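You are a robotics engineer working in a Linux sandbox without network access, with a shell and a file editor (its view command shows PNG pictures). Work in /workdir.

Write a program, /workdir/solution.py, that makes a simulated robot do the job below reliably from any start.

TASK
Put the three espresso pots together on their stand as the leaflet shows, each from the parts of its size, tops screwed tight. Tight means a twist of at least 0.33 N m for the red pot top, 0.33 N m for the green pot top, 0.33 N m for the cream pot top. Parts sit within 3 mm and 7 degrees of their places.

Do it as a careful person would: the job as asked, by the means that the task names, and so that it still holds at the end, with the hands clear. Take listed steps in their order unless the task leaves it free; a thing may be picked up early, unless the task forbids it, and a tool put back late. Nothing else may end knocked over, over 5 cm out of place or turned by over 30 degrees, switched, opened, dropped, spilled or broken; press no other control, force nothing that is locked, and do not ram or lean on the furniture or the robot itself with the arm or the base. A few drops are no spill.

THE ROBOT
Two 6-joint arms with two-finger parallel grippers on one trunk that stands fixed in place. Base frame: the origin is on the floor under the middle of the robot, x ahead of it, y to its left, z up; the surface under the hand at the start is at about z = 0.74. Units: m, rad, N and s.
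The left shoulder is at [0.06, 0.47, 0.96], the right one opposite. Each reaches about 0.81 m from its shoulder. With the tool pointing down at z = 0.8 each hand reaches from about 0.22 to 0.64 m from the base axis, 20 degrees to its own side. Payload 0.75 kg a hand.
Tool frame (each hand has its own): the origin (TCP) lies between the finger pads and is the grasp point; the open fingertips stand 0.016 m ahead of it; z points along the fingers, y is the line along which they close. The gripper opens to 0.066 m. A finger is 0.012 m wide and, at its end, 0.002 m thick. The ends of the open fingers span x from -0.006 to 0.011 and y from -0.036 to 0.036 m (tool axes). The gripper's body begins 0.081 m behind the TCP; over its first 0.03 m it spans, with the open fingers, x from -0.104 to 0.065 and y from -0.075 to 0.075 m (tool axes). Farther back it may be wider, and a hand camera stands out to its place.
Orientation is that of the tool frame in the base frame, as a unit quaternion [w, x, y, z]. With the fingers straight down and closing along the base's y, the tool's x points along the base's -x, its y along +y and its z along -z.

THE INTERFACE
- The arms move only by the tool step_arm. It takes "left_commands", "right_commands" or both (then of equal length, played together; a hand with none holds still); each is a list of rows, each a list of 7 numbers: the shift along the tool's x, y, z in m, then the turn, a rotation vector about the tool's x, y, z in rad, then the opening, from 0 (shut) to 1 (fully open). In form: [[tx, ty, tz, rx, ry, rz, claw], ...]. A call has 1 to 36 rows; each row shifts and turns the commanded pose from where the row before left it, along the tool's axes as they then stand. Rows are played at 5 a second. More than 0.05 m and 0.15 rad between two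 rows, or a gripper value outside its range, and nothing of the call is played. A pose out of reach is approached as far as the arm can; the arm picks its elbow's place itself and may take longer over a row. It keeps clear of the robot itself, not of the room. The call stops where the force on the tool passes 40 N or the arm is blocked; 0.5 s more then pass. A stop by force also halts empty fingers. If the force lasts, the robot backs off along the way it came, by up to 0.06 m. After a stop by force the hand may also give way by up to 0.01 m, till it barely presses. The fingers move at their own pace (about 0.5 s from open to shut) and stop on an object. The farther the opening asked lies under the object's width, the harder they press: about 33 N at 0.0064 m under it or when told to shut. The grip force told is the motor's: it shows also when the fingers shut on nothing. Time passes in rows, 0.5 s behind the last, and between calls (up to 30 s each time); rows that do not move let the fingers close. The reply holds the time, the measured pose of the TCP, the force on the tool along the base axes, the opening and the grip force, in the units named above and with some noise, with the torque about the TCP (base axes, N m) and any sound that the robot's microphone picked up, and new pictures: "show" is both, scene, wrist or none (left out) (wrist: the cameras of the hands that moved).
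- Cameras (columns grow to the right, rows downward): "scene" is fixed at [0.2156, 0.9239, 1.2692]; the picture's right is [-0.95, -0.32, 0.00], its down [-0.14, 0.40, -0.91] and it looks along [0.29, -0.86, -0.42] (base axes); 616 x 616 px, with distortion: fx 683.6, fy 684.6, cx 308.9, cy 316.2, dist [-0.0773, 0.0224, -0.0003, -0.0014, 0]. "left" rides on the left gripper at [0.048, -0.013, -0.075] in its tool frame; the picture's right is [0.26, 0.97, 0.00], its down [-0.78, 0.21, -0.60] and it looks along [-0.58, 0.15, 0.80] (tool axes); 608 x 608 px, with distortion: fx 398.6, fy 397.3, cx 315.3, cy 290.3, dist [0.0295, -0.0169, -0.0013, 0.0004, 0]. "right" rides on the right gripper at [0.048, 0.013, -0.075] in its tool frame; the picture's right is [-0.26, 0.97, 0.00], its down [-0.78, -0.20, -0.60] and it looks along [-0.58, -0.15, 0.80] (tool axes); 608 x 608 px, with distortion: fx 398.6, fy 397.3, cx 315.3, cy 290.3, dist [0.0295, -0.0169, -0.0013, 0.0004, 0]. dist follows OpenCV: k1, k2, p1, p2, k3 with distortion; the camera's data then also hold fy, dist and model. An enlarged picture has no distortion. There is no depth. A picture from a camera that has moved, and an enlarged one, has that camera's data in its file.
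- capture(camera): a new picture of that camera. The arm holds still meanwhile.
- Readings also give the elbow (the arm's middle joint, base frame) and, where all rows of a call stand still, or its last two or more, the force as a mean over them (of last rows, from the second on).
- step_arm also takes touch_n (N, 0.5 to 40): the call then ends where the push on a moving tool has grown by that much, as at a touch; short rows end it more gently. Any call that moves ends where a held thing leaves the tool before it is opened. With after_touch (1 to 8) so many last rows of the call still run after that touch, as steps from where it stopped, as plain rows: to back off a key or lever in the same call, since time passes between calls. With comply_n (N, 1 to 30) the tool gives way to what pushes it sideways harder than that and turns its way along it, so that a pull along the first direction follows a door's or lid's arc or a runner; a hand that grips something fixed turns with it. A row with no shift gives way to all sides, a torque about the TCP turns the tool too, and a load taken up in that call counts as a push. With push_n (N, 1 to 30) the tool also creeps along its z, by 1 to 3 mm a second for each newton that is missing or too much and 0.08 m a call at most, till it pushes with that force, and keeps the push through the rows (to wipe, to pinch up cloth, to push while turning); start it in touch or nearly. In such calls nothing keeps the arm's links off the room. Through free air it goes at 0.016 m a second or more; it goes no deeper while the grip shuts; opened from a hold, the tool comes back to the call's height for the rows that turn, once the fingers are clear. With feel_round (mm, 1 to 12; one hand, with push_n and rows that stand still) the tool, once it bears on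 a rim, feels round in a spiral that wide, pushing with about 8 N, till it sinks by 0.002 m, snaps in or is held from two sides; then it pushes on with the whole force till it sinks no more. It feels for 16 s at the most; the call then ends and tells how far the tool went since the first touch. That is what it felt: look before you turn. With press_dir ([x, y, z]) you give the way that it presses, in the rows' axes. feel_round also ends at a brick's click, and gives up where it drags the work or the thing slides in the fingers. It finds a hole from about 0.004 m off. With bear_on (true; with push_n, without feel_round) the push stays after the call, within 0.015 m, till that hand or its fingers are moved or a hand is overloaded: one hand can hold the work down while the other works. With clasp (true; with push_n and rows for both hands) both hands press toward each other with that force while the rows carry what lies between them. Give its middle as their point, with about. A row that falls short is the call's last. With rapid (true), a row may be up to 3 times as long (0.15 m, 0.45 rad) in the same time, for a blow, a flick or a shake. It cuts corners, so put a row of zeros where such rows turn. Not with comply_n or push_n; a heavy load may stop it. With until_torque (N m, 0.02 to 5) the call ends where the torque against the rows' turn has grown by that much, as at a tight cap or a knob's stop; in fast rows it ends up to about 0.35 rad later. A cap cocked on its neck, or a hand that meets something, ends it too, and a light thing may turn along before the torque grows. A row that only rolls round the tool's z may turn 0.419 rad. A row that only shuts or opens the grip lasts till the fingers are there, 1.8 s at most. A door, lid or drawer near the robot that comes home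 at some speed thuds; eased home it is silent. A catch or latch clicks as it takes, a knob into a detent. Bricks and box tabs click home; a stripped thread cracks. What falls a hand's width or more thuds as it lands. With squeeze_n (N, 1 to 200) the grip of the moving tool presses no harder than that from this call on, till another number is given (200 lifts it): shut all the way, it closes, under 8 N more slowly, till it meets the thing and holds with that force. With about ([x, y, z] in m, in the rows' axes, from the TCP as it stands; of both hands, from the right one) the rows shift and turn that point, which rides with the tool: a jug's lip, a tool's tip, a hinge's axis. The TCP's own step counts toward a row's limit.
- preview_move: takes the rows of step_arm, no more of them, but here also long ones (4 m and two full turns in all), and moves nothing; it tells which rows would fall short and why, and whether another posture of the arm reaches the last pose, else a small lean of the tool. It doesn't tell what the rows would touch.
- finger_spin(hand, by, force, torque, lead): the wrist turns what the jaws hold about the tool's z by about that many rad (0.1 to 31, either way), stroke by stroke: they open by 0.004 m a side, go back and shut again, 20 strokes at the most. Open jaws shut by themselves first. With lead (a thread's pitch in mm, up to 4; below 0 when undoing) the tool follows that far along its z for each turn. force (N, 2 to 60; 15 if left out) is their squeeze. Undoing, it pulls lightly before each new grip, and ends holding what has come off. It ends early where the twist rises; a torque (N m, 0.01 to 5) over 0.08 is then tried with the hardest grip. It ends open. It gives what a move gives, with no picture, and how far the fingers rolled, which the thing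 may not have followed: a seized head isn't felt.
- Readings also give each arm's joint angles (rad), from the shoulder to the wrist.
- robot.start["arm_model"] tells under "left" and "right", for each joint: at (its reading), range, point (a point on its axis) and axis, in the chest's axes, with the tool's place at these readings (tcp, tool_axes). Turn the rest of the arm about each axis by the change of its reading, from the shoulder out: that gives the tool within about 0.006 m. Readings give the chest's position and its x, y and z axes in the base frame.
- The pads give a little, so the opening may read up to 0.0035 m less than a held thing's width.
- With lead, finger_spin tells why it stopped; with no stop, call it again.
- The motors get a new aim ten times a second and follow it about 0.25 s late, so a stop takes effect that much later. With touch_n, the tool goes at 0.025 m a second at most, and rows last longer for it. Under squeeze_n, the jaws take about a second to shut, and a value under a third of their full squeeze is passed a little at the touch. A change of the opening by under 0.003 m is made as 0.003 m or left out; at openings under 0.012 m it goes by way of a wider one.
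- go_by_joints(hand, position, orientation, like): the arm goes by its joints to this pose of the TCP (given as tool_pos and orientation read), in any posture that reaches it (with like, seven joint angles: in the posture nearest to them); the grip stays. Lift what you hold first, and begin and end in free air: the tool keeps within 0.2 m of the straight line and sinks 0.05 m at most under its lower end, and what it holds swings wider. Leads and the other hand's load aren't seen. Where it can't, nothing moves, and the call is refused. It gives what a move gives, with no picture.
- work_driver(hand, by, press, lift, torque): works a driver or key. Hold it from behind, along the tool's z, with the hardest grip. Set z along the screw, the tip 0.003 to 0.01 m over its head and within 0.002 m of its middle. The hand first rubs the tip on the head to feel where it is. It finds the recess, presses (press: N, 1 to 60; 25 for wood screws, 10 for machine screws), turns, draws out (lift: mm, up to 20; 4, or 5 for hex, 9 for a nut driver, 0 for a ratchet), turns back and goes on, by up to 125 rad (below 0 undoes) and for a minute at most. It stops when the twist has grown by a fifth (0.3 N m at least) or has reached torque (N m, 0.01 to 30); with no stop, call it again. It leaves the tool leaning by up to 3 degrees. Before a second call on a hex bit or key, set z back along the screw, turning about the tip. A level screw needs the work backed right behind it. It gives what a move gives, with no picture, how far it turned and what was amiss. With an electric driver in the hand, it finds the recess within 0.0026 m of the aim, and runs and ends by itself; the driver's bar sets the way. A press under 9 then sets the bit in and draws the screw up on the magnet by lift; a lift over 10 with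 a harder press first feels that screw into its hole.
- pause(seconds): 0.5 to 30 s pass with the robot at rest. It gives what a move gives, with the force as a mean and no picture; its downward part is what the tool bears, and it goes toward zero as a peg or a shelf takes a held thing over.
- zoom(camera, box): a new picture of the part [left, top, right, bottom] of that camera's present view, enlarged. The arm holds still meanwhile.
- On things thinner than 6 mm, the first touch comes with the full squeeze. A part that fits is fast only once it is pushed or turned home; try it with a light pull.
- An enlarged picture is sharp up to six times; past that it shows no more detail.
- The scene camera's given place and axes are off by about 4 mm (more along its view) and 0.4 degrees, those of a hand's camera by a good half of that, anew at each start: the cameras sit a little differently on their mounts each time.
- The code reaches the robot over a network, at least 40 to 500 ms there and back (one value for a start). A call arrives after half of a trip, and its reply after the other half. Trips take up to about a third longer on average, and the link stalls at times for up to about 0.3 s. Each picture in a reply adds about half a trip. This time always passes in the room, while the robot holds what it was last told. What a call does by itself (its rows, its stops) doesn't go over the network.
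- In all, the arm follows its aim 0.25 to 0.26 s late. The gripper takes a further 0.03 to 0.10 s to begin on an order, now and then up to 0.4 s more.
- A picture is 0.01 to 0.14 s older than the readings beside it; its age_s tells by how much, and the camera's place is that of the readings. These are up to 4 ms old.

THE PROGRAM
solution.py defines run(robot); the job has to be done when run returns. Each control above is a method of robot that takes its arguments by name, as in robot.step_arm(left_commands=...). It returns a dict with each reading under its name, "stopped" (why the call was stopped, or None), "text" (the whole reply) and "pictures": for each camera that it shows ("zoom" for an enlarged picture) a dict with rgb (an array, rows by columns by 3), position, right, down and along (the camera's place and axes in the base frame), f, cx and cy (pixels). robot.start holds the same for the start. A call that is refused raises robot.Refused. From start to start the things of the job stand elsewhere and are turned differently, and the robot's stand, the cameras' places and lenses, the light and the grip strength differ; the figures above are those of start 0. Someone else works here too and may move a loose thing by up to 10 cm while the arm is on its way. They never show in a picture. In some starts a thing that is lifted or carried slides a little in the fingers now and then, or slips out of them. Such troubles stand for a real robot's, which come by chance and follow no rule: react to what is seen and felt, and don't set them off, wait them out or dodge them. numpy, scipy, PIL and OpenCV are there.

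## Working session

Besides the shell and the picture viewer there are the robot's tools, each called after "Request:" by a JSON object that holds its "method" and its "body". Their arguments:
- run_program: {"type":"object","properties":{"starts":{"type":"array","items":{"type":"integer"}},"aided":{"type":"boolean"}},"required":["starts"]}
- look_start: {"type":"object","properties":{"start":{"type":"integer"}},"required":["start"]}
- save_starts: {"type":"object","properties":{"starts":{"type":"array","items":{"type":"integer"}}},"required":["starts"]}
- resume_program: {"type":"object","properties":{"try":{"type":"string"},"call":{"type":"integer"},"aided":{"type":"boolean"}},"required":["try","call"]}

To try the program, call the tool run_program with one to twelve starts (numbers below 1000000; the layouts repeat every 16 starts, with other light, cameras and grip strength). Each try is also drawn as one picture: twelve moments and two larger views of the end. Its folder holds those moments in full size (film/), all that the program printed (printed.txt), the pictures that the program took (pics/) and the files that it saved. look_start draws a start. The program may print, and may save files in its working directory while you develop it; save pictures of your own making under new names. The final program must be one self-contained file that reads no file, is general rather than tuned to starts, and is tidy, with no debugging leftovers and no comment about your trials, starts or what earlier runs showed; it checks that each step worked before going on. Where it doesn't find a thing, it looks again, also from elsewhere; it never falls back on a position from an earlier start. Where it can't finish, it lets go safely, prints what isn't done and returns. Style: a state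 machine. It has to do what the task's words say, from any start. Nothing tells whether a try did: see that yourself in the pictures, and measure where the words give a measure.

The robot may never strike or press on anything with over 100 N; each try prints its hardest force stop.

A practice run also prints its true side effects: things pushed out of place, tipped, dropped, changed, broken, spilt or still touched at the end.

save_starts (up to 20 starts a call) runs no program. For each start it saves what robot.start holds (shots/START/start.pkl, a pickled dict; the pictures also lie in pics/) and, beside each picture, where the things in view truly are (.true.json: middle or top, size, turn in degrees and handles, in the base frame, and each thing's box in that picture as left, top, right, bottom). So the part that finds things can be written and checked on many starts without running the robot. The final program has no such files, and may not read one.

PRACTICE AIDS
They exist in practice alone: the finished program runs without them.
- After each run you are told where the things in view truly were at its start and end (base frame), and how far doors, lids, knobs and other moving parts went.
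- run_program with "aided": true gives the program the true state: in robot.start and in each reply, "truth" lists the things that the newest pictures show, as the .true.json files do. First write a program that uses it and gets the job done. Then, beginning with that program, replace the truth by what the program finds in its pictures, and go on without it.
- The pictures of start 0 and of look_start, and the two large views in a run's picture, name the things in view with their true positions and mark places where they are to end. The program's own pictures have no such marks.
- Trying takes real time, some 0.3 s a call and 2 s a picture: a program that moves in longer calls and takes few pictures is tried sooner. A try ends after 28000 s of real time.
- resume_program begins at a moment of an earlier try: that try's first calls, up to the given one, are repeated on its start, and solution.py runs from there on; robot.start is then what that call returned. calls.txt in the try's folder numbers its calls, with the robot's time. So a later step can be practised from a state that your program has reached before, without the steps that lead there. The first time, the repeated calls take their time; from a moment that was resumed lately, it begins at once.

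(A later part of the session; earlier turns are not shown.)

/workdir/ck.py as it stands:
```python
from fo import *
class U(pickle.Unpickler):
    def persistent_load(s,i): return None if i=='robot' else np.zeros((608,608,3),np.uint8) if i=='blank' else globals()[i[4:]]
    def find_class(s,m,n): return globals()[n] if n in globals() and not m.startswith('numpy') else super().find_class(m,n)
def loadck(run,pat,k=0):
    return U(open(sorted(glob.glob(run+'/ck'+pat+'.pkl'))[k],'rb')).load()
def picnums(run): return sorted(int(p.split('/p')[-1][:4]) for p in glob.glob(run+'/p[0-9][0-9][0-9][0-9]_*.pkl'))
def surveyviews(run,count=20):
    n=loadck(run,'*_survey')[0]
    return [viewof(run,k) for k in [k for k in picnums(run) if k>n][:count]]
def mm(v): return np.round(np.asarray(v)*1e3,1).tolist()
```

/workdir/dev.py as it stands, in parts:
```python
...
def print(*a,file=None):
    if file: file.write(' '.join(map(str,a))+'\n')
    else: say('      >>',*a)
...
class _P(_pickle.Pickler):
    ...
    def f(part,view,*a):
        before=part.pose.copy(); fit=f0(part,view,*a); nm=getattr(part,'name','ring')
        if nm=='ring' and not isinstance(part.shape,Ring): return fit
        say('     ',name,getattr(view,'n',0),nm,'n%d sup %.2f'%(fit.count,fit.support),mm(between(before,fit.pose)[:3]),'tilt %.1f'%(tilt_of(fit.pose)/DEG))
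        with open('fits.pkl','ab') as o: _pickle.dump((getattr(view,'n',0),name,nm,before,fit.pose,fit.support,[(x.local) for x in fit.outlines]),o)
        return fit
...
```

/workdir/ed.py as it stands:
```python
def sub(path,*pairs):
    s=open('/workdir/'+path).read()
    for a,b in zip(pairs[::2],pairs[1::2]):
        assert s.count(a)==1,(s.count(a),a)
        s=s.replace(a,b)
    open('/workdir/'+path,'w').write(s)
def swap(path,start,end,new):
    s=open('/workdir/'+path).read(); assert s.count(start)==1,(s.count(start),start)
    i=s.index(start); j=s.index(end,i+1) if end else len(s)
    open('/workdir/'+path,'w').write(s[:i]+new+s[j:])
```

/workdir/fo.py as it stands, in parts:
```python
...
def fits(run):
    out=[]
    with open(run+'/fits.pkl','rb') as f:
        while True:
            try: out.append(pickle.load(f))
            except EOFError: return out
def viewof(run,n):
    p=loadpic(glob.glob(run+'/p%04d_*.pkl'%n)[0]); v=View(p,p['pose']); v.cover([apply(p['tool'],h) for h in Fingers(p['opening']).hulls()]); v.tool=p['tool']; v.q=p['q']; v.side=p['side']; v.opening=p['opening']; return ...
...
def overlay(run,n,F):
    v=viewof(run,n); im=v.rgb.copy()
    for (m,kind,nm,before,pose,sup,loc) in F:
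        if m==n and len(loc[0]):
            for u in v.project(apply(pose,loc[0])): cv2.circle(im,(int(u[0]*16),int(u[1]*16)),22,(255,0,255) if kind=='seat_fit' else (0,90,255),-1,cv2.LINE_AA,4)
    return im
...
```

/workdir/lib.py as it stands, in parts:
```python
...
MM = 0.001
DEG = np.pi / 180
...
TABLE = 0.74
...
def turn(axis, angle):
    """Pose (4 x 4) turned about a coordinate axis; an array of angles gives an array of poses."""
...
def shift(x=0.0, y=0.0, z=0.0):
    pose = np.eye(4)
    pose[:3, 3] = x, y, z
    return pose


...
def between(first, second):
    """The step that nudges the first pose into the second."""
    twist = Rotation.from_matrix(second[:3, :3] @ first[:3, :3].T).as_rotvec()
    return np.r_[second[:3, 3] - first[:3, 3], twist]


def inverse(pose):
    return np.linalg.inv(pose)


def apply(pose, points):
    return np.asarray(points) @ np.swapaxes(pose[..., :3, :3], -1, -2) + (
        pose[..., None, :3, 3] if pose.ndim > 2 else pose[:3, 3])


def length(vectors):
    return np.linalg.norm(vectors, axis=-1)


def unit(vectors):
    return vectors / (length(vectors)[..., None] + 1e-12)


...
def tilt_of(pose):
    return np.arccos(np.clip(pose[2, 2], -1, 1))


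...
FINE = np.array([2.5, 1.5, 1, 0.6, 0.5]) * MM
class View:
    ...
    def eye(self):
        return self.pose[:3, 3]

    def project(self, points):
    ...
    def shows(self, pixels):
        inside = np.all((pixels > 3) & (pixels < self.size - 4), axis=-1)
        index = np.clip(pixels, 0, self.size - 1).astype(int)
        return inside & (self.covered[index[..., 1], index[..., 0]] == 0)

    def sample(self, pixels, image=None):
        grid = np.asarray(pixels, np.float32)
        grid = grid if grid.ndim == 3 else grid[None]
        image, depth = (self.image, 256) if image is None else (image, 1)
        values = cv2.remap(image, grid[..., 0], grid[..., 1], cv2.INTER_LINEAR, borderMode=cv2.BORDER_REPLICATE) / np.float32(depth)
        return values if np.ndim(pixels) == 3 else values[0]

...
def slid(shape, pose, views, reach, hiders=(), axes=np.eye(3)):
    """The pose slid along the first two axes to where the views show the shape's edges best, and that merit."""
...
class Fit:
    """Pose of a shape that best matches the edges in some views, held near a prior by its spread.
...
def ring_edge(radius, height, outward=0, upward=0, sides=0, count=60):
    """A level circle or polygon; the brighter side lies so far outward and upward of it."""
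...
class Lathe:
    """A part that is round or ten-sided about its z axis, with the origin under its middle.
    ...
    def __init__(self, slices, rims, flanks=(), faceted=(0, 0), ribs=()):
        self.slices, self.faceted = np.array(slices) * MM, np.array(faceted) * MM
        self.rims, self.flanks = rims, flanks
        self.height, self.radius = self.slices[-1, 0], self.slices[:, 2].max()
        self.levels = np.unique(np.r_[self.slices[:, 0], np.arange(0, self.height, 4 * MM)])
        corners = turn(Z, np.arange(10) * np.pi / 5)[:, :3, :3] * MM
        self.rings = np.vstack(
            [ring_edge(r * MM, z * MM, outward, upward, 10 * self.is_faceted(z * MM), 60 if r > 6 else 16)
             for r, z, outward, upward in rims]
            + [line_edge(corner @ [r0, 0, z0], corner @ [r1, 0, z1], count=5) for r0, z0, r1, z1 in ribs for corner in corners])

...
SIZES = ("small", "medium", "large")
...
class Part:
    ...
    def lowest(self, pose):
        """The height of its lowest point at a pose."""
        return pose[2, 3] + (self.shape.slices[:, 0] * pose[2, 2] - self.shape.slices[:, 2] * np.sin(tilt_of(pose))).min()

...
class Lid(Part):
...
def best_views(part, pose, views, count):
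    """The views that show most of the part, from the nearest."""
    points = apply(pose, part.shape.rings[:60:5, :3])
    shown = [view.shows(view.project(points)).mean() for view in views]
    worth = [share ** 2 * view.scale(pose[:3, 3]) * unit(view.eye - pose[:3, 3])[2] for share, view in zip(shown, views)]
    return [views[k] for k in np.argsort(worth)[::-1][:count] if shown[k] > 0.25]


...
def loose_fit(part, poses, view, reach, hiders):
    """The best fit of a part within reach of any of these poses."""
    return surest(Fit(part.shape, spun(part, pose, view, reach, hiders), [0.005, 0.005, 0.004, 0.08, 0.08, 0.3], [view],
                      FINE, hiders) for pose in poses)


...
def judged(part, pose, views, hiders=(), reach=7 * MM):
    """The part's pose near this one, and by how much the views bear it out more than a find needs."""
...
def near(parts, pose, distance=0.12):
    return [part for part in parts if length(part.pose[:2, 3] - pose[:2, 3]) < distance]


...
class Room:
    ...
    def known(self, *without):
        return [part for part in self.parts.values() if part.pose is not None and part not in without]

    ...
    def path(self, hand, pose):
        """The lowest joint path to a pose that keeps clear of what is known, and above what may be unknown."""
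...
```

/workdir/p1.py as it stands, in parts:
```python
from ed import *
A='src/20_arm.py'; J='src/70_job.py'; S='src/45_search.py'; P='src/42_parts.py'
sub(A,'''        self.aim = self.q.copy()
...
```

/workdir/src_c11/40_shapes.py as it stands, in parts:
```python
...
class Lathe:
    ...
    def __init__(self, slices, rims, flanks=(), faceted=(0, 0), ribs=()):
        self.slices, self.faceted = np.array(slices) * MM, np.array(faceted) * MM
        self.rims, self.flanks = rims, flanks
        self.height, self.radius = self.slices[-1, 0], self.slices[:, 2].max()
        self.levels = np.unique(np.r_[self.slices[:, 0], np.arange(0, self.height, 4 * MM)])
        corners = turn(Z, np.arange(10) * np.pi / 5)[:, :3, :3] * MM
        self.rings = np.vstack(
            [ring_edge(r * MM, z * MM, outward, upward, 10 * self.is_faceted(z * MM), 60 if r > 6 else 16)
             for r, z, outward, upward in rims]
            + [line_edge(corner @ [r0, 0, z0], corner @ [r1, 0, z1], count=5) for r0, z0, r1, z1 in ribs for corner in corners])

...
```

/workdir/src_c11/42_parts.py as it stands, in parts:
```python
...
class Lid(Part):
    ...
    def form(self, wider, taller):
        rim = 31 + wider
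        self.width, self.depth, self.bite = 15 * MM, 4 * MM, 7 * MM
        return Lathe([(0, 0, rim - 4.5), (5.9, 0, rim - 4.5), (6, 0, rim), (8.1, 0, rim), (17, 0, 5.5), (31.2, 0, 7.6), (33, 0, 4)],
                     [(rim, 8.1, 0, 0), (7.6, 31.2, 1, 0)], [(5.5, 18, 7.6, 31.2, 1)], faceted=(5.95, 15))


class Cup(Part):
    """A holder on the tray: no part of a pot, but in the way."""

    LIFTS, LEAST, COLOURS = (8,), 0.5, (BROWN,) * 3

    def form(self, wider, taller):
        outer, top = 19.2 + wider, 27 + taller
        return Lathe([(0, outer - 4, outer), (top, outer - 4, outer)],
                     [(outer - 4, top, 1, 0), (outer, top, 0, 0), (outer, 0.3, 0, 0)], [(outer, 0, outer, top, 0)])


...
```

View /workdir/v/a.png

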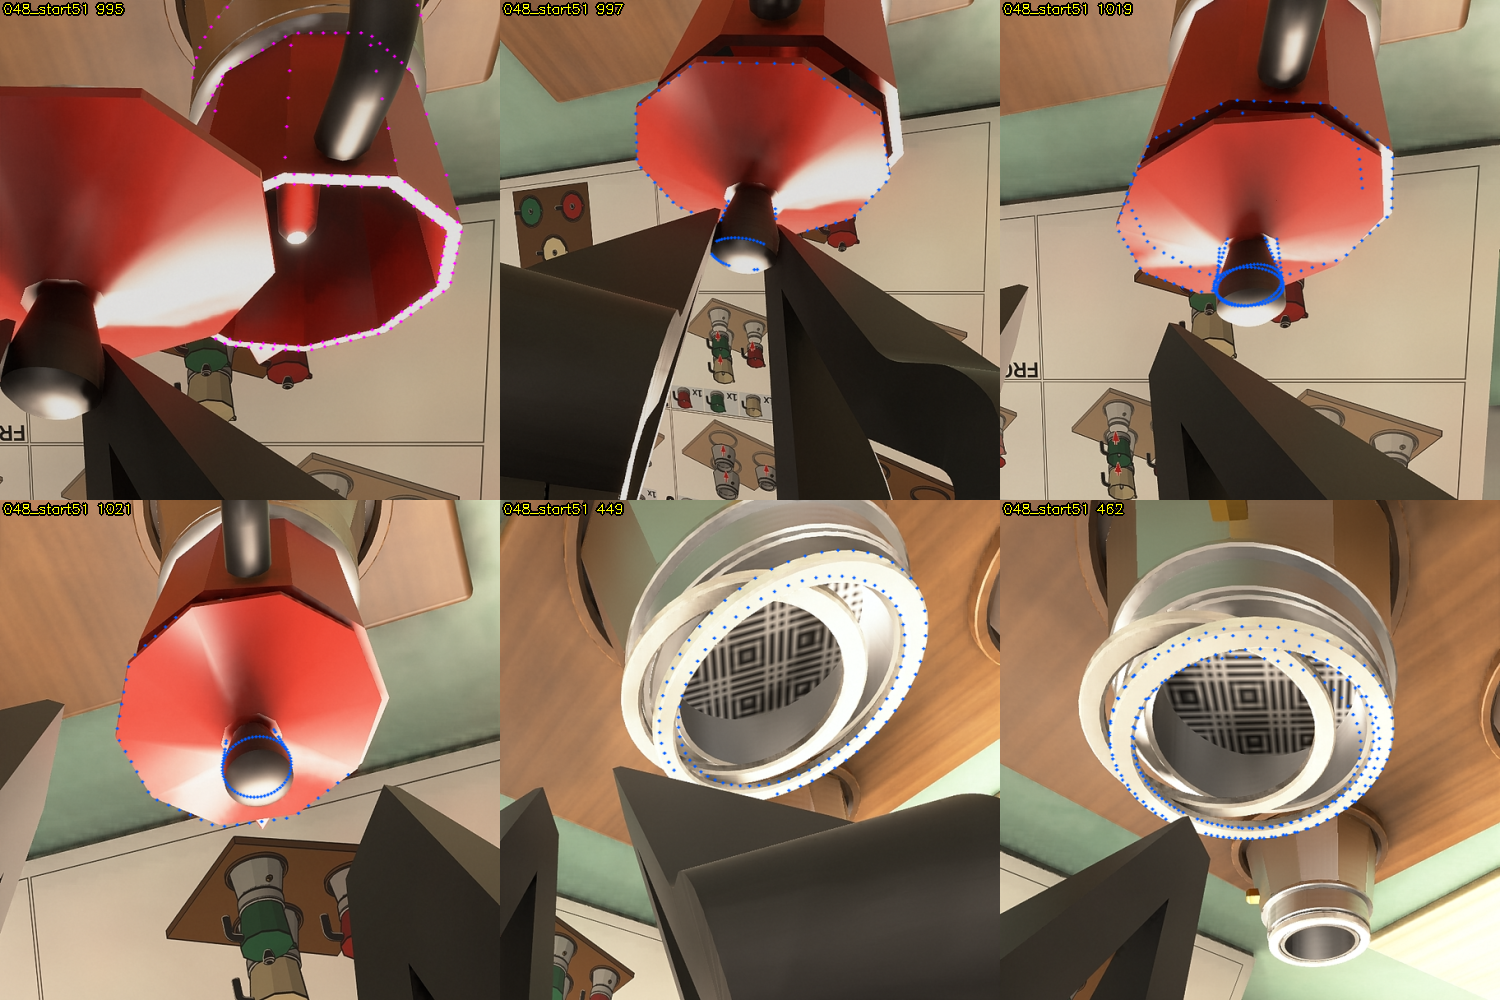

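```bash
cd /workdir; cat dv.py | head -40; cat > t_lid.py <<'E'
from ck import *
cases=[]
for run in sorted(glob.glob('runs/04[38]_start*')):
    if not os.path.exists(run+'/fits.pkl'): continue
    for (n,kind,nm,before,pose,sup,loc) in fits(run):
        if nm.endswith('lid') and kind in('examined','placed_fit','held_fit') and sup>0.36 and tilt_of(pose)<3*DEG:
            cases.append((run,n,kind,nm,pose,sup))
print(len(cases))
cases=cases[::2]
V=[viewof(c[0],c[1]) for c in cases]
# mean edge strength along rings of (r,z), after a fit on rim + flanks only
R=np.arange(3,9.1,0.5); Zs=np.arange(15,35.1,0.5); M=np.zeros((2,len(Zs),len(R)))
for c,v in zip(cases,V):
    P=c[4]; eye=apply(inverse(P),v.eye); b=unit(eye[:2])
    for i,z in enumerate(Zs):
        for j,r in enumerate(R):
            e=ring_edge(r*MM,z*MM,count=32); near_=(e[:,:2]@b)/(r*MM)
            px=v.project(apply(P,e[:,:3])); t=v.project(apply(P,e[:,:3]+1e-4*e[:,3:6]))-px; nrm=unit(t)[:,::-1]*[1,-1]
            g=length(v.sample(px+1.5*nrm)-v.sample(px-1.5*nrm))*v.shows(px)
            M[0,i,j]+=np.tanh(g[near_>0.1]/25).mean(); M[1,i,j]+=np.tanh(g[near_<-0.1]/25).mean()
M/=len(cases)
for h in (0,1):
    print('near' if h==0 else 'far','   ',*['%4.1f'%r for r in R])
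    for i,z in enumerate(Zs): print('%5.1f   '%z,*['%4d'%(100*x) for x in M[h,i]])
E
python3 t_lid.py
```

```text
from lib import *
import pickle,json,glob,os,sys
from PIL import Image
np.set_printoptions(precision=3,suppress=True,linewidth=200)
def oldpic(path):
    d=json.load(open(path.replace('.png','.json'))); d['rgb']=np.array(Image.open(path).convert('RGB')); return d
def loadpic(f):
    d=pickle.load(open(f,'rb')); d['rgb']=cv2.imdecode(np.frombuffer(d['rgb'],np.uint8),1)[...,::-1].copy(); return d
def drawo(o,pose=None,im=None,k=1,col=(255,0,0)):
    v=o.view
    if im is None: im=cv2.resize(v.rgb,None,fx=k,fy=k,interpolation=cv2.INTER_CUBIC)
    px=o.pixels if pose is None else v.project(apply(pose,o.local))
    m=o.misses(pose) if pose is not None else o.offsets
    for u,s,e in zip((px+.5)*k-.5,o.strengths,m):
        cv2.circle(im,(int(u[0]*16),int(u[1]*16)),12,(0,0,255) if (s>2 and abs(e)<1.2) else col,-1,cv2.LINE_AA,4)
    return im
def sheet(ims,cols,size=None,out='v/a.png',labels=None):
    if size: ims=[cv2.resize(i,(size,int(size*i.shape[0]/i.shape[1])),interpolation=cv2.INTER_AREA if size<i.shape[1] else cv2.INTER_CUBIC) for i in ims]
    h=max(i.shape[0] for i in ims);w=max(i.shape[1] for i in ims);R=(len(ims)+cols-1)//cols
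    M=np.zeros((h*R,w*cols,3),np.uint8)
    for k,i in enumerate(ims):
        M[k//cols*h:k//cols*h+i.shape[0],k%cols*w:k%cols*w+i.shape[1]]=i
        if labels is not None:
            cv2.putText(M,str(labels[k]),(k%cols*w+3,k//cols*h+13),0,.45,(0,0,0),3);cv2.putText(M,str(labels[k]),(k%cols*w+3,k//cols*h+13),0,.45,(255,255,0))
    Image.fromarray(M).save(out)
class R0: start=pickle.load(open('/workdir/shots/0/start.pkl','rb'))
74
near      3.0  3.5  4.0  4.5  5.0  5.5  6.0  6.5  7.0  7.5  8.0  8.5  9.0
 15.0      50   53   51   50   49   45   38   31   25   22   19   18   17
 15.5      50   58   58   54   54   52   46   38   29   23   21   19   18
 16.0      38   55   66   61   56   56   52   47   36   26   22   20   18
 16.5      20   35   60   69   60   57   54   53   47   34   26   22   20
 17.0      14   20   34   61   65   59   55   54   52   44   33   26   22
 17.5      11   15   26   42   54   53   53   54   52   48   40   33   26
 18.0       9   13   21   36   47   43   45   50   50   48   44   38   31
 18.5       9   11   18   32   45   46   37   39   43   45   43   41   35
 19.0       9   11   16   27   42   48   34   35   36   37   39   40   37
 19.5       9   10   14   24   39   49   38   33   34   33   33   34   35
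 20.0       9   10   12   20   35   47   45   31   31   31   30   31   31
 20.5       9   10   11   17   29   45   50   32   29   29   28   29   29
 21.0       8   10   11   15   25   42   50   36   29   28   27   27   27
 21.5       8    9   11   13   21   36   49   43   29   27   27   26   27
 22.0       8    9   10   13   18   31   46   46   30   27   27   26   25
 22.5       8    9    9   12   16   25   42   46   34   27   26   25   24
 23.0       8    8    9   10   14   20   34   43   37   28   25   24   25
 23.5       9    9    9   10   12   17   28   38   39   27   24   23   23
 24.0      10    9    9   10   11   14   22   33   37   27   23   21   21
 24.5      10   10    9   10   10   13   18   28   34   29   20   20   19
 25.0      11   10   10   10   11   12   15   23   30   31   20   19   18
 25.5      13   11   11   10   11   12   14   19   27   30   20   17   16
 26.0      14   13   12   11   11   12   14   17   24   29   22   17   16
 26.5      16   15   13   12   11   12   13   16   21   27   25   17   15
 27.0      16   16   15   14   12   12   13   16   20   25   26   17   15
 27.5      17   17   17   16   14   12   13   15   19   23   25   18   15
 28.0      19   18   18   18   16   14   13   14   19   22   24   19   16
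 28.5      24   21   19   20   19   16   14   14   18   22   22   18   16
 29.0      32   28   24   21   21   20   17   15   18   21   22   17   15
 29.5      33   35   33   28   24   23   22   17   18   21   21   16   15
 30.0      28   31   33   34   32   29   27   24   20   20   21   16   14
 30.5      26   27   29   29   31   34   34   34   28   21   21   16   14
 31.0      35   33   31   28   27   30   34   38   47   38   23   16   14
 31.5      38   37   35   33   30   28   27   28   38   53   45   24   17
 32.0      35   35   34   32   30   28   27   26   25   37   48   38   28
 32.5      35   35   34   30   28   27   26   25   26   30   34   34   32
 33.0      40   39   37   34   30   29   30   29   28   29   30   28   26
 33.5      45   46   45   40   35   33   32   32   30   29   28   26   25
 34.0      46   47   47   44   41   36   34   33   32   31   28   25   24
 34.5      46   47   47   45   43   40   37   34   33   29   27   26   24
 35.0      43   43   43   42   40   37   37   35   33   30   27   25   23
far      3.0  3.5  4.0  4.5  5.0  5.5  6.0  6.5  7.0  7.5  8.0  8.5  9.0
 15.0      16   18   22   26   30   31   31   29   29   29   29   29   28
 15.5      15   16   21   26   29   30   29   29   30   30   30   28   29
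 16.0      12   13   17   24   28   29   28   30   32   31   30   30   29
 16.5      10   11   15   22   27   28   30   32   32   31   30   29   28
 17.0       9   11   14   20   26   29   31   32   32   30   28   26   25
 17.5       9   11   14   19   25   30   32   31   29   28   26   24   24
 18.0       9   11   13   17   23   29   31   29   28   26   24   23   21
 18.5      10   11   12   16   22   28   30   28   25   24   22   21   21
 19.0      11   11   12   15   20   26   29   26   24   22   21   21   21
 19.5      11   11   12   15   19   24   28   26   23   22   21   21   21
 20.0      11   12   13   15   18   22   26   25   22   21   21   21   20
 20.5      12   13   14   14   16   20   24   25   23   22   21   21   19
 21.0      13   14   13   14   15   18   22   25   23   22   21   19   18
 21.5      14   13   13   13   14   17   21   24   24   21   20   18   18
 22.0      13   13   12   13   14   16   19   22   24   21   20   18   17
 22.5      13   12   13   13   14   15   18   21   22   20   20   18   18
 23.0      13   13   13   13   14   15   17   20   21   22   21   19   19
 23.5      13   13   13   13   13   15   17   20   22   23   22   21   18
 24.0      13   13   13   13   14   16   19   20   23   24   23   21   20
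 24.5      13   14   14   15   17   18   19   20   23   25   25   23   21
 25.0      15   15   16   18   18   18   19   21   23   26   27   24   22
 25.5      17   18   19   18   19   20   22   23   25   27   28   25   23
 26.0      20   20   20   20   22   23   23   24   25   27   28   25   24
 26.5      21   22   23   24   24   24   24   23   25   27   28   26   24
 27.0      25   26   26   26   25   25   23   23   25   27   29   26   24
 27.5      28   27   27   27   26   24   24   24   25   27   28   25   23
 28.0      29   28   28   27   25   25   23   23   24   26   28   25   26
 28.5      28   28   28   27   26   25   23   23   24   26   28   28   28
 29.0      28   28   27   26   25   24   23   22   23   26   31   32   34
 29.5      27   27   27   27   26   25   24   24   26   30   37   40   40
 30.0      30   31   31   31   29   27   27   26   27   34   46   47   43
 30.5      34   35   34   32   29   27   26   26   31   48   58   53   43
 31.0      38   38   36   33   30   30   30   33   48   65   66   50   39
 31.5      35   34   33   31   31   32   35   48   68   72   63   39   32
 32.0      32   32   33   33   34   37   52   67   76   70   39   31   27
 32.5      31   34   37   39   42   56   70   77   72   45   32   26   23
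 33.0      41   44   46   51   65   76   81   72   49   32   25   21   19
 33.5      50   52   60   72   80   81   64   44   31   22   19   17   17
 34.0      56   65   74   78   70   49   36   28   21   18   17   17   17
 34.5      61   63   63   50   40   32   27   22   18   17   17   17   17
 35.0      56   51   45   39   33   28   24   22   19   18   17   17   18
```

```bash
cd /workdir; cat > t_lid.py <<'E'
from ck import *
cases=[]
for run in sorted(glob.glob('runs/04[38]_start*')):
    if not os.path.exists(run+'/fits.pkl'): continue
    for (n,kind,nm,before,pose,sup,loc) in fits(run):
        if nm.endswith('lid') and kind in('examined','placed_fit','held_fit') and sup>0.3 and tilt_of(pose)<3*DEG:
            cases.append((run,n,kind,nm,pose,sup))
V=[viewof(c[0],c[1]) for c in cases]
def shape(size,k):
    rim=31+4*size
    if k==0: return Lid(size).shape
    sl=[(0, 0, rim - 4.5), (5.9, 0, rim - 4.5), (6, 0, rim), (8.1, 0, rim), (16.6, 0, 6.5),(16.7,0,4.4), (31.5, 0, 7.5), (33, 0, 6)]
    rims={1:[(rim,8.1,0,0),(7.55,31.5,0,0),(4.6,16.8,1,0)],2:[(rim,8.1,0,0),(7.55,31.5,0,0),(4.6,16.8,0,0)],
          3:[(rim,8.1,0,0),(7.55,31.5,0,0),(4.6,16.8,1,0),(rim,6.05,0,0)],4:[(rim-.3,8.1,0,0),(7.55,31.5,0,0),(4.6,16.8,1,0)],5:[(rim-.3,8.1,0,0),(7.55,31.5,0,0),(4.6,16.8,1,0)]}[k]
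    return Lathe(sl,rims,[(4.65,17.5,7.55,31.5,1 if k<5 else 0)],faceted=(5.95,15))
for k in range(6):
    out={}
    for c,v in zip(cases,V):
        s=SIZES.index(c[3].split()[0]); f=Fit(shape(s,k),c[4],[0.004,0.004,0.003,0.06,0.06,0.2],[v],FINE[1:])
        out.setdefault(c[2],[]).append((f.support,tilt_of(f.pose)/DEG,*(between(c[4],f.pose)[:3]*1e3)))
    for kind,o in out.items():
        o=np.array(o); print(k,kind,len(o),'sup mean %.2f min %.2f'%(o[:,0].mean(),o[:,0].min()),'tilt',o[:,1].mean().round(2),o[:,1].max().round(1),'dz',o[:,4].mean().round(2),o[:,4].std().round(2))
E
sed -i 's/60 if r > 6 else 16/60 if r > 7.58 else 24 if r > 6 else 16/' lib.py; python3 t_lid.py
```

```text
0 examined 17 sup mean 0.61 min 0.47 tilt 0.27 1.3 dz -0.01 0.03
0 held_fit 40 sup mean 0.58 min 0.44 tilt 0.71 3.0 dz 0.03 0.13
0 placed_fit 18 sup mean 0.55 min 0.33 tilt 0.21 1.1 dz -0.06 0.11
1 examined 17 sup mean 0.67 min 0.54 tilt 0.26 1.3 dz -0.1 0.08
1 held_fit 40 sup mean 0.60 min 0.46 tilt 0.77 2.8 dz -0.09 0.16
1 placed_fit 18 sup mean 0.63 min 0.34 tilt 0.22 1.2 dz -0.15 0.11
2 examined 17 sup mean 0.68 min 0.54 tilt 0.26 1.3 dz -0.1 0.08
2 held_fit 40 sup mean 0.61 min 0.50 tilt 0.77 2.8 dz -0.1 0.16
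2 placed_fit 18 sup mean 0.63 min 0.34 tilt 0.22 1.2 dz -0.16 0.11
3 examined 17 sup mean 0.61 min 0.48 tilt 0.25 1.3 dz -0.17 0.15
3 held_fit 40 sup mean 0.56 min 0.44 tilt 0.66 2.8 dz -0.14 0.14
3 placed_fit 18 sup mean 0.60 min 0.32 tilt 0.23 1.3 dz -0.25 0.3
4 examined 17 sup mean 0.66 min 0.53 tilt 0.28 1.3 dz 0.74 0.36
4 held_fit 40 sup mean 0.60 min 0.50 tilt 0.76 2.5 dz 0.41 0.18
4 placed_fit 18 sup mean 0.62 min 0.34 tilt 0.29 1.1 dz 0.51 0.31
5 examined 17 sup mean 0.66 min 0.53 tilt 0.28 1.3 dz 0.74 0.36
5 held_fit 40 sup mean 0.60 min 0.51 tilt 0.76 2.5 dz 0.41 0.18
5 placed_fit 18 sup mean 0.62 min 0.34 tilt 0.29 1.1 dz 0.52 0.31
```

```bash
cd /workdir; cat > p2.py <<'E'
from ed import *
A='src/20_arm.py'; J='src/70_job.py'; S='src/45_search.py'; P='src/42_parts.py'; H='src/40_shapes.py'
sub(H,'60 if r > 6 else 16)','60 if r > 10 else 24 if r > 6 else 16)')
swap(P,'        return Lathe([(0, 0, rim - 4.5)','\n\nclass Cup','''        return Lathe([(0, 0, rim - 4.5), (5.9, 0, rim - 4.5), (6, 0, rim), (8.1, 0, rim), (16.6, 0, 6.5), (16.7, 0, 4.4),
                      (31.5, 0, 7.5), (33, 0, 6)],
                     [(rim, 8.1, 0, 0), (7.55, 31.5, 0, 0), (4.6, 16.8, 0, 0)], [(4.65, 17.5, 7.55, 31.5, 1)], faceted=(5.95, 15))
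''')
E
python3 p2.py; ./build.sh dev.py; ls runs/048_start51 | grep '^p03[34]'; python3 fo.py 048_start51 337 339 341 437
```

```text
p0337_right.pkl
p0340_left.pkl
p0342_left.pkl
p0344_left.pkl
p0346_left.pkl
p0348_left.pklTraceback (most recent call last):
  File "/workdir/fo.py", line 22, in <module>
    ims.append(overlay(run,int(a),F)); lab.append(run[5:]+' '+a)
               ~~~~~~~^^^^^^^^^^^^^^
  File "/workdir/fo.py", line 13, in overlay
    v=viewof(run,n); im=v.rgb.copy()
  File "/workdir/fo.py", line 10, in viewof
    p=loadpic(glob.glob(run+'/p%04d_*.pkl'%n)[0]); v=View(p,p['pose']); v.cover([apply(p['tool'],h) for h in Fingers(p['opening']).hulls()]); v.tool=p['tool']; v.q=p['q']; v.side=p['side']; v.opening=p['opening']; return v
              ~~~~~~~~~~~~~~~~~~~~~~~~~~~~~~~^^^
IndexError: list index out of range
```

View /workdir/v/a.png

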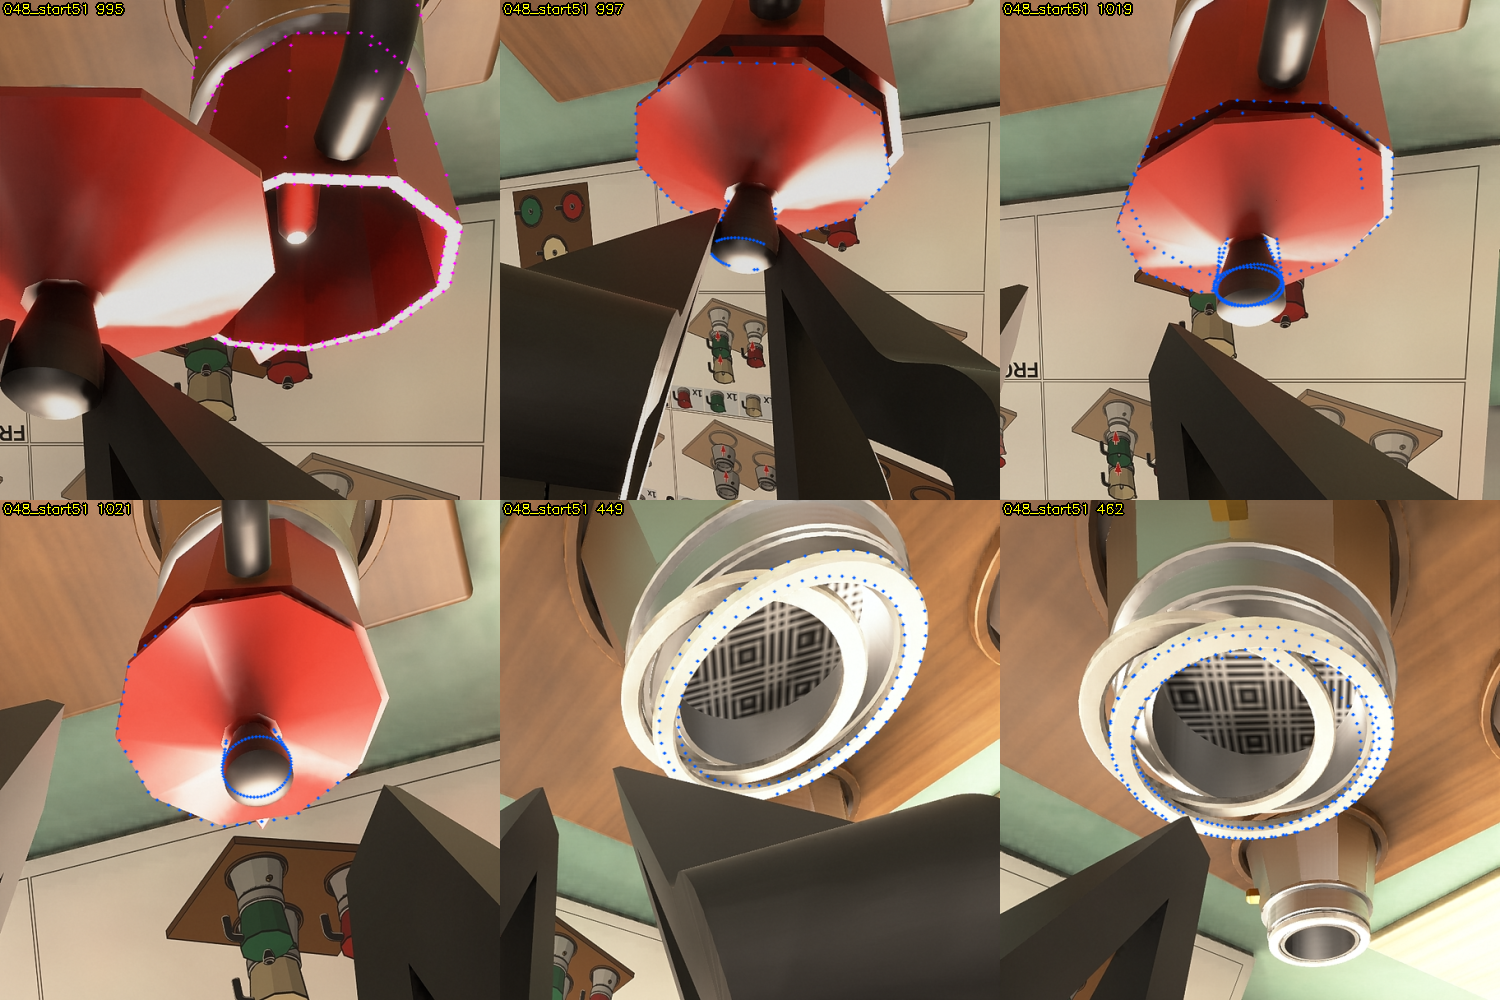

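```bash
cd /workdir; python3 - <<'E'
from ed import *
sub('fo.py',"        ims.append(overlay(run,int(a),F))","        a=str(min(int(p.split('/p')[-1][:4]) for p in glob.glob(run+'/p[0-9][0-9][0-9][0-9]_*.pkl') if int(p.split('/p')[-1][:4])>=int(a)))\n        ims.append(overlay(run,int(a),F))")
E
cat > t_tum.py <<'E'
from ck import *
import time
def slants(part,tilts):
    return np.array([turn(Z, heading) @ turn(Y, tilt) @ turn(Z, -heading) @ shift(*-part.middle)
                     for tilt in np.array(tilts) * DEG
                     for heading in np.linspace(0, 2 * np.pi, int(18 * np.sin(tilt)) + 1, endpoint=False)])
def tumbled_fit(part, middles, view, reach, hiders):
    poses=[shift(*m)@s for m in middles for s in slants(part,(0,14,28,45))]
    finds=sorted((slid(part.shape,p,[view],reach) for p in poses if part.lowest(p)>TABLE-10*MM),key=lambda f:-f[1])
    return loose_fit(part,[p for p,_ in finds[:8]],view,4*MM,hiders)
run='runs/048_start51'
n,T,job=loadck(run,'0335_locate'); part=job.part; known=job.room.known(part)
V=[viewof(run,k) for k in (337,340,342)]
t0=time.time(); out=[]
for dx,dy in itertools.product((-.055,0,.055),repeat=2):
    place=np.array([.485+dx,-.04+dy])
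    top=max([TABLE+.02]+[apply(o.pose,[0,0,o.shape.height])[Z] for o in near(known,shift(*place),.075)])
    mids=[np.r_[place,z] for z in np.arange(top+part.middle[Z],TABLE,-.025)]
    for v in best_views(part,shift(*mids[0]),V,2):
        f=tumbled_fit(part,mids,v,.03,near(known,shift(*place)))
        p,m=judged(part,f.pose,V,near(known,f.pose))
        out.append((m,f.support,mm(f.pose[:3,3]),round(tilt_of(f.pose)/DEG),mm(p[:3,3]),round(tilt_of(p)/DEG)))
for o in sorted(out,reverse=True): print('%.2f %.2f'%o[:2],*o[2:])
print(time.time()-t0)
v=viewof(run,437); f=tumbled_fit(part,[np.array([.475,-.042,z]) for z in (.825,.80)],v,.03,known); print(f.support,mm(f.pose[:3,3]),tilt_of(f.pose)/DEG)
E
python3 t_tum.py; python3 fo.py 048_start51 337 339 341 437
```

```text
0.35 0.84 [480.7, -49.1, 822.7] 10 [480.9, -49.2, 822.6] 10
0.35 0.77 [480.3, -48.6, 822.2] 11 [481.0, -49.2, 822.4] 10
-0.01 0.48 [462.5, -39.2, 822.5] 13 [462.8, -39.4, 822.2] 13
-0.09 0.46 [462.7, -38.3, 822.1] 30 [462.9, -38.2, 821.5] 30
-0.10 0.40 [464.2, -65.0, 798.2] 46 [466.1, -65.7, 797.7] 50
-0.18 0.51 [512.7, -62.0, 773.3] 44 [512.3, -62.4, 773.1] 44
-0.18 0.22 [450.1, -65.5, 797.7] 48 [456.8, -64.0, 799.0] 47
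-0.29 0.42 [511.6, -37.5, 772.6] 14 [511.5, -39.5, 772.4] 13
-0.40 0.17 [525.6, -70.2, 760.7] 46 [525.7, -70.2, 760.5] 46
-0.44 0.48 [535.8, 36.1, 781.2] 29 [535.7, 36.0, 781.1] 29
-0.44 0.41 [516.3, 35.3, 797.6] 15 [515.0, 34.8, 796.6] 19
-0.45 0.49 [509.6, -62.9, 797.1] 24 [508.9, -62.9, 796.9] 22
-0.45 0.55 [533.1, -76.7, 759.5] 14 [533.6, -77.0, 759.2] 14
-0.45 0.56 [459.6, -3.8, 773.5] 43 [450.8, -10.6, 773.1] 42
-0.45 0.56 [459.9, -3.7, 773.6] 43 [451.2, -10.6, 773.1] 42
-0.45 0.47 [450.4, -10.3, 773.4] 43 [450.3, -10.6, 773.5] 42
-0.48 0.32 [440.8, -67.0, 823.3] 46 [440.7, -67.1, 823.6] 46
-0.49 0.31 [547.5, 44.2, 757.0] 46 [552.8, 46.4, 756.5] 47
21.36959981918335
0.7029249979313993 [479.9, -49.0, 822.2] 10.466227029425761
```

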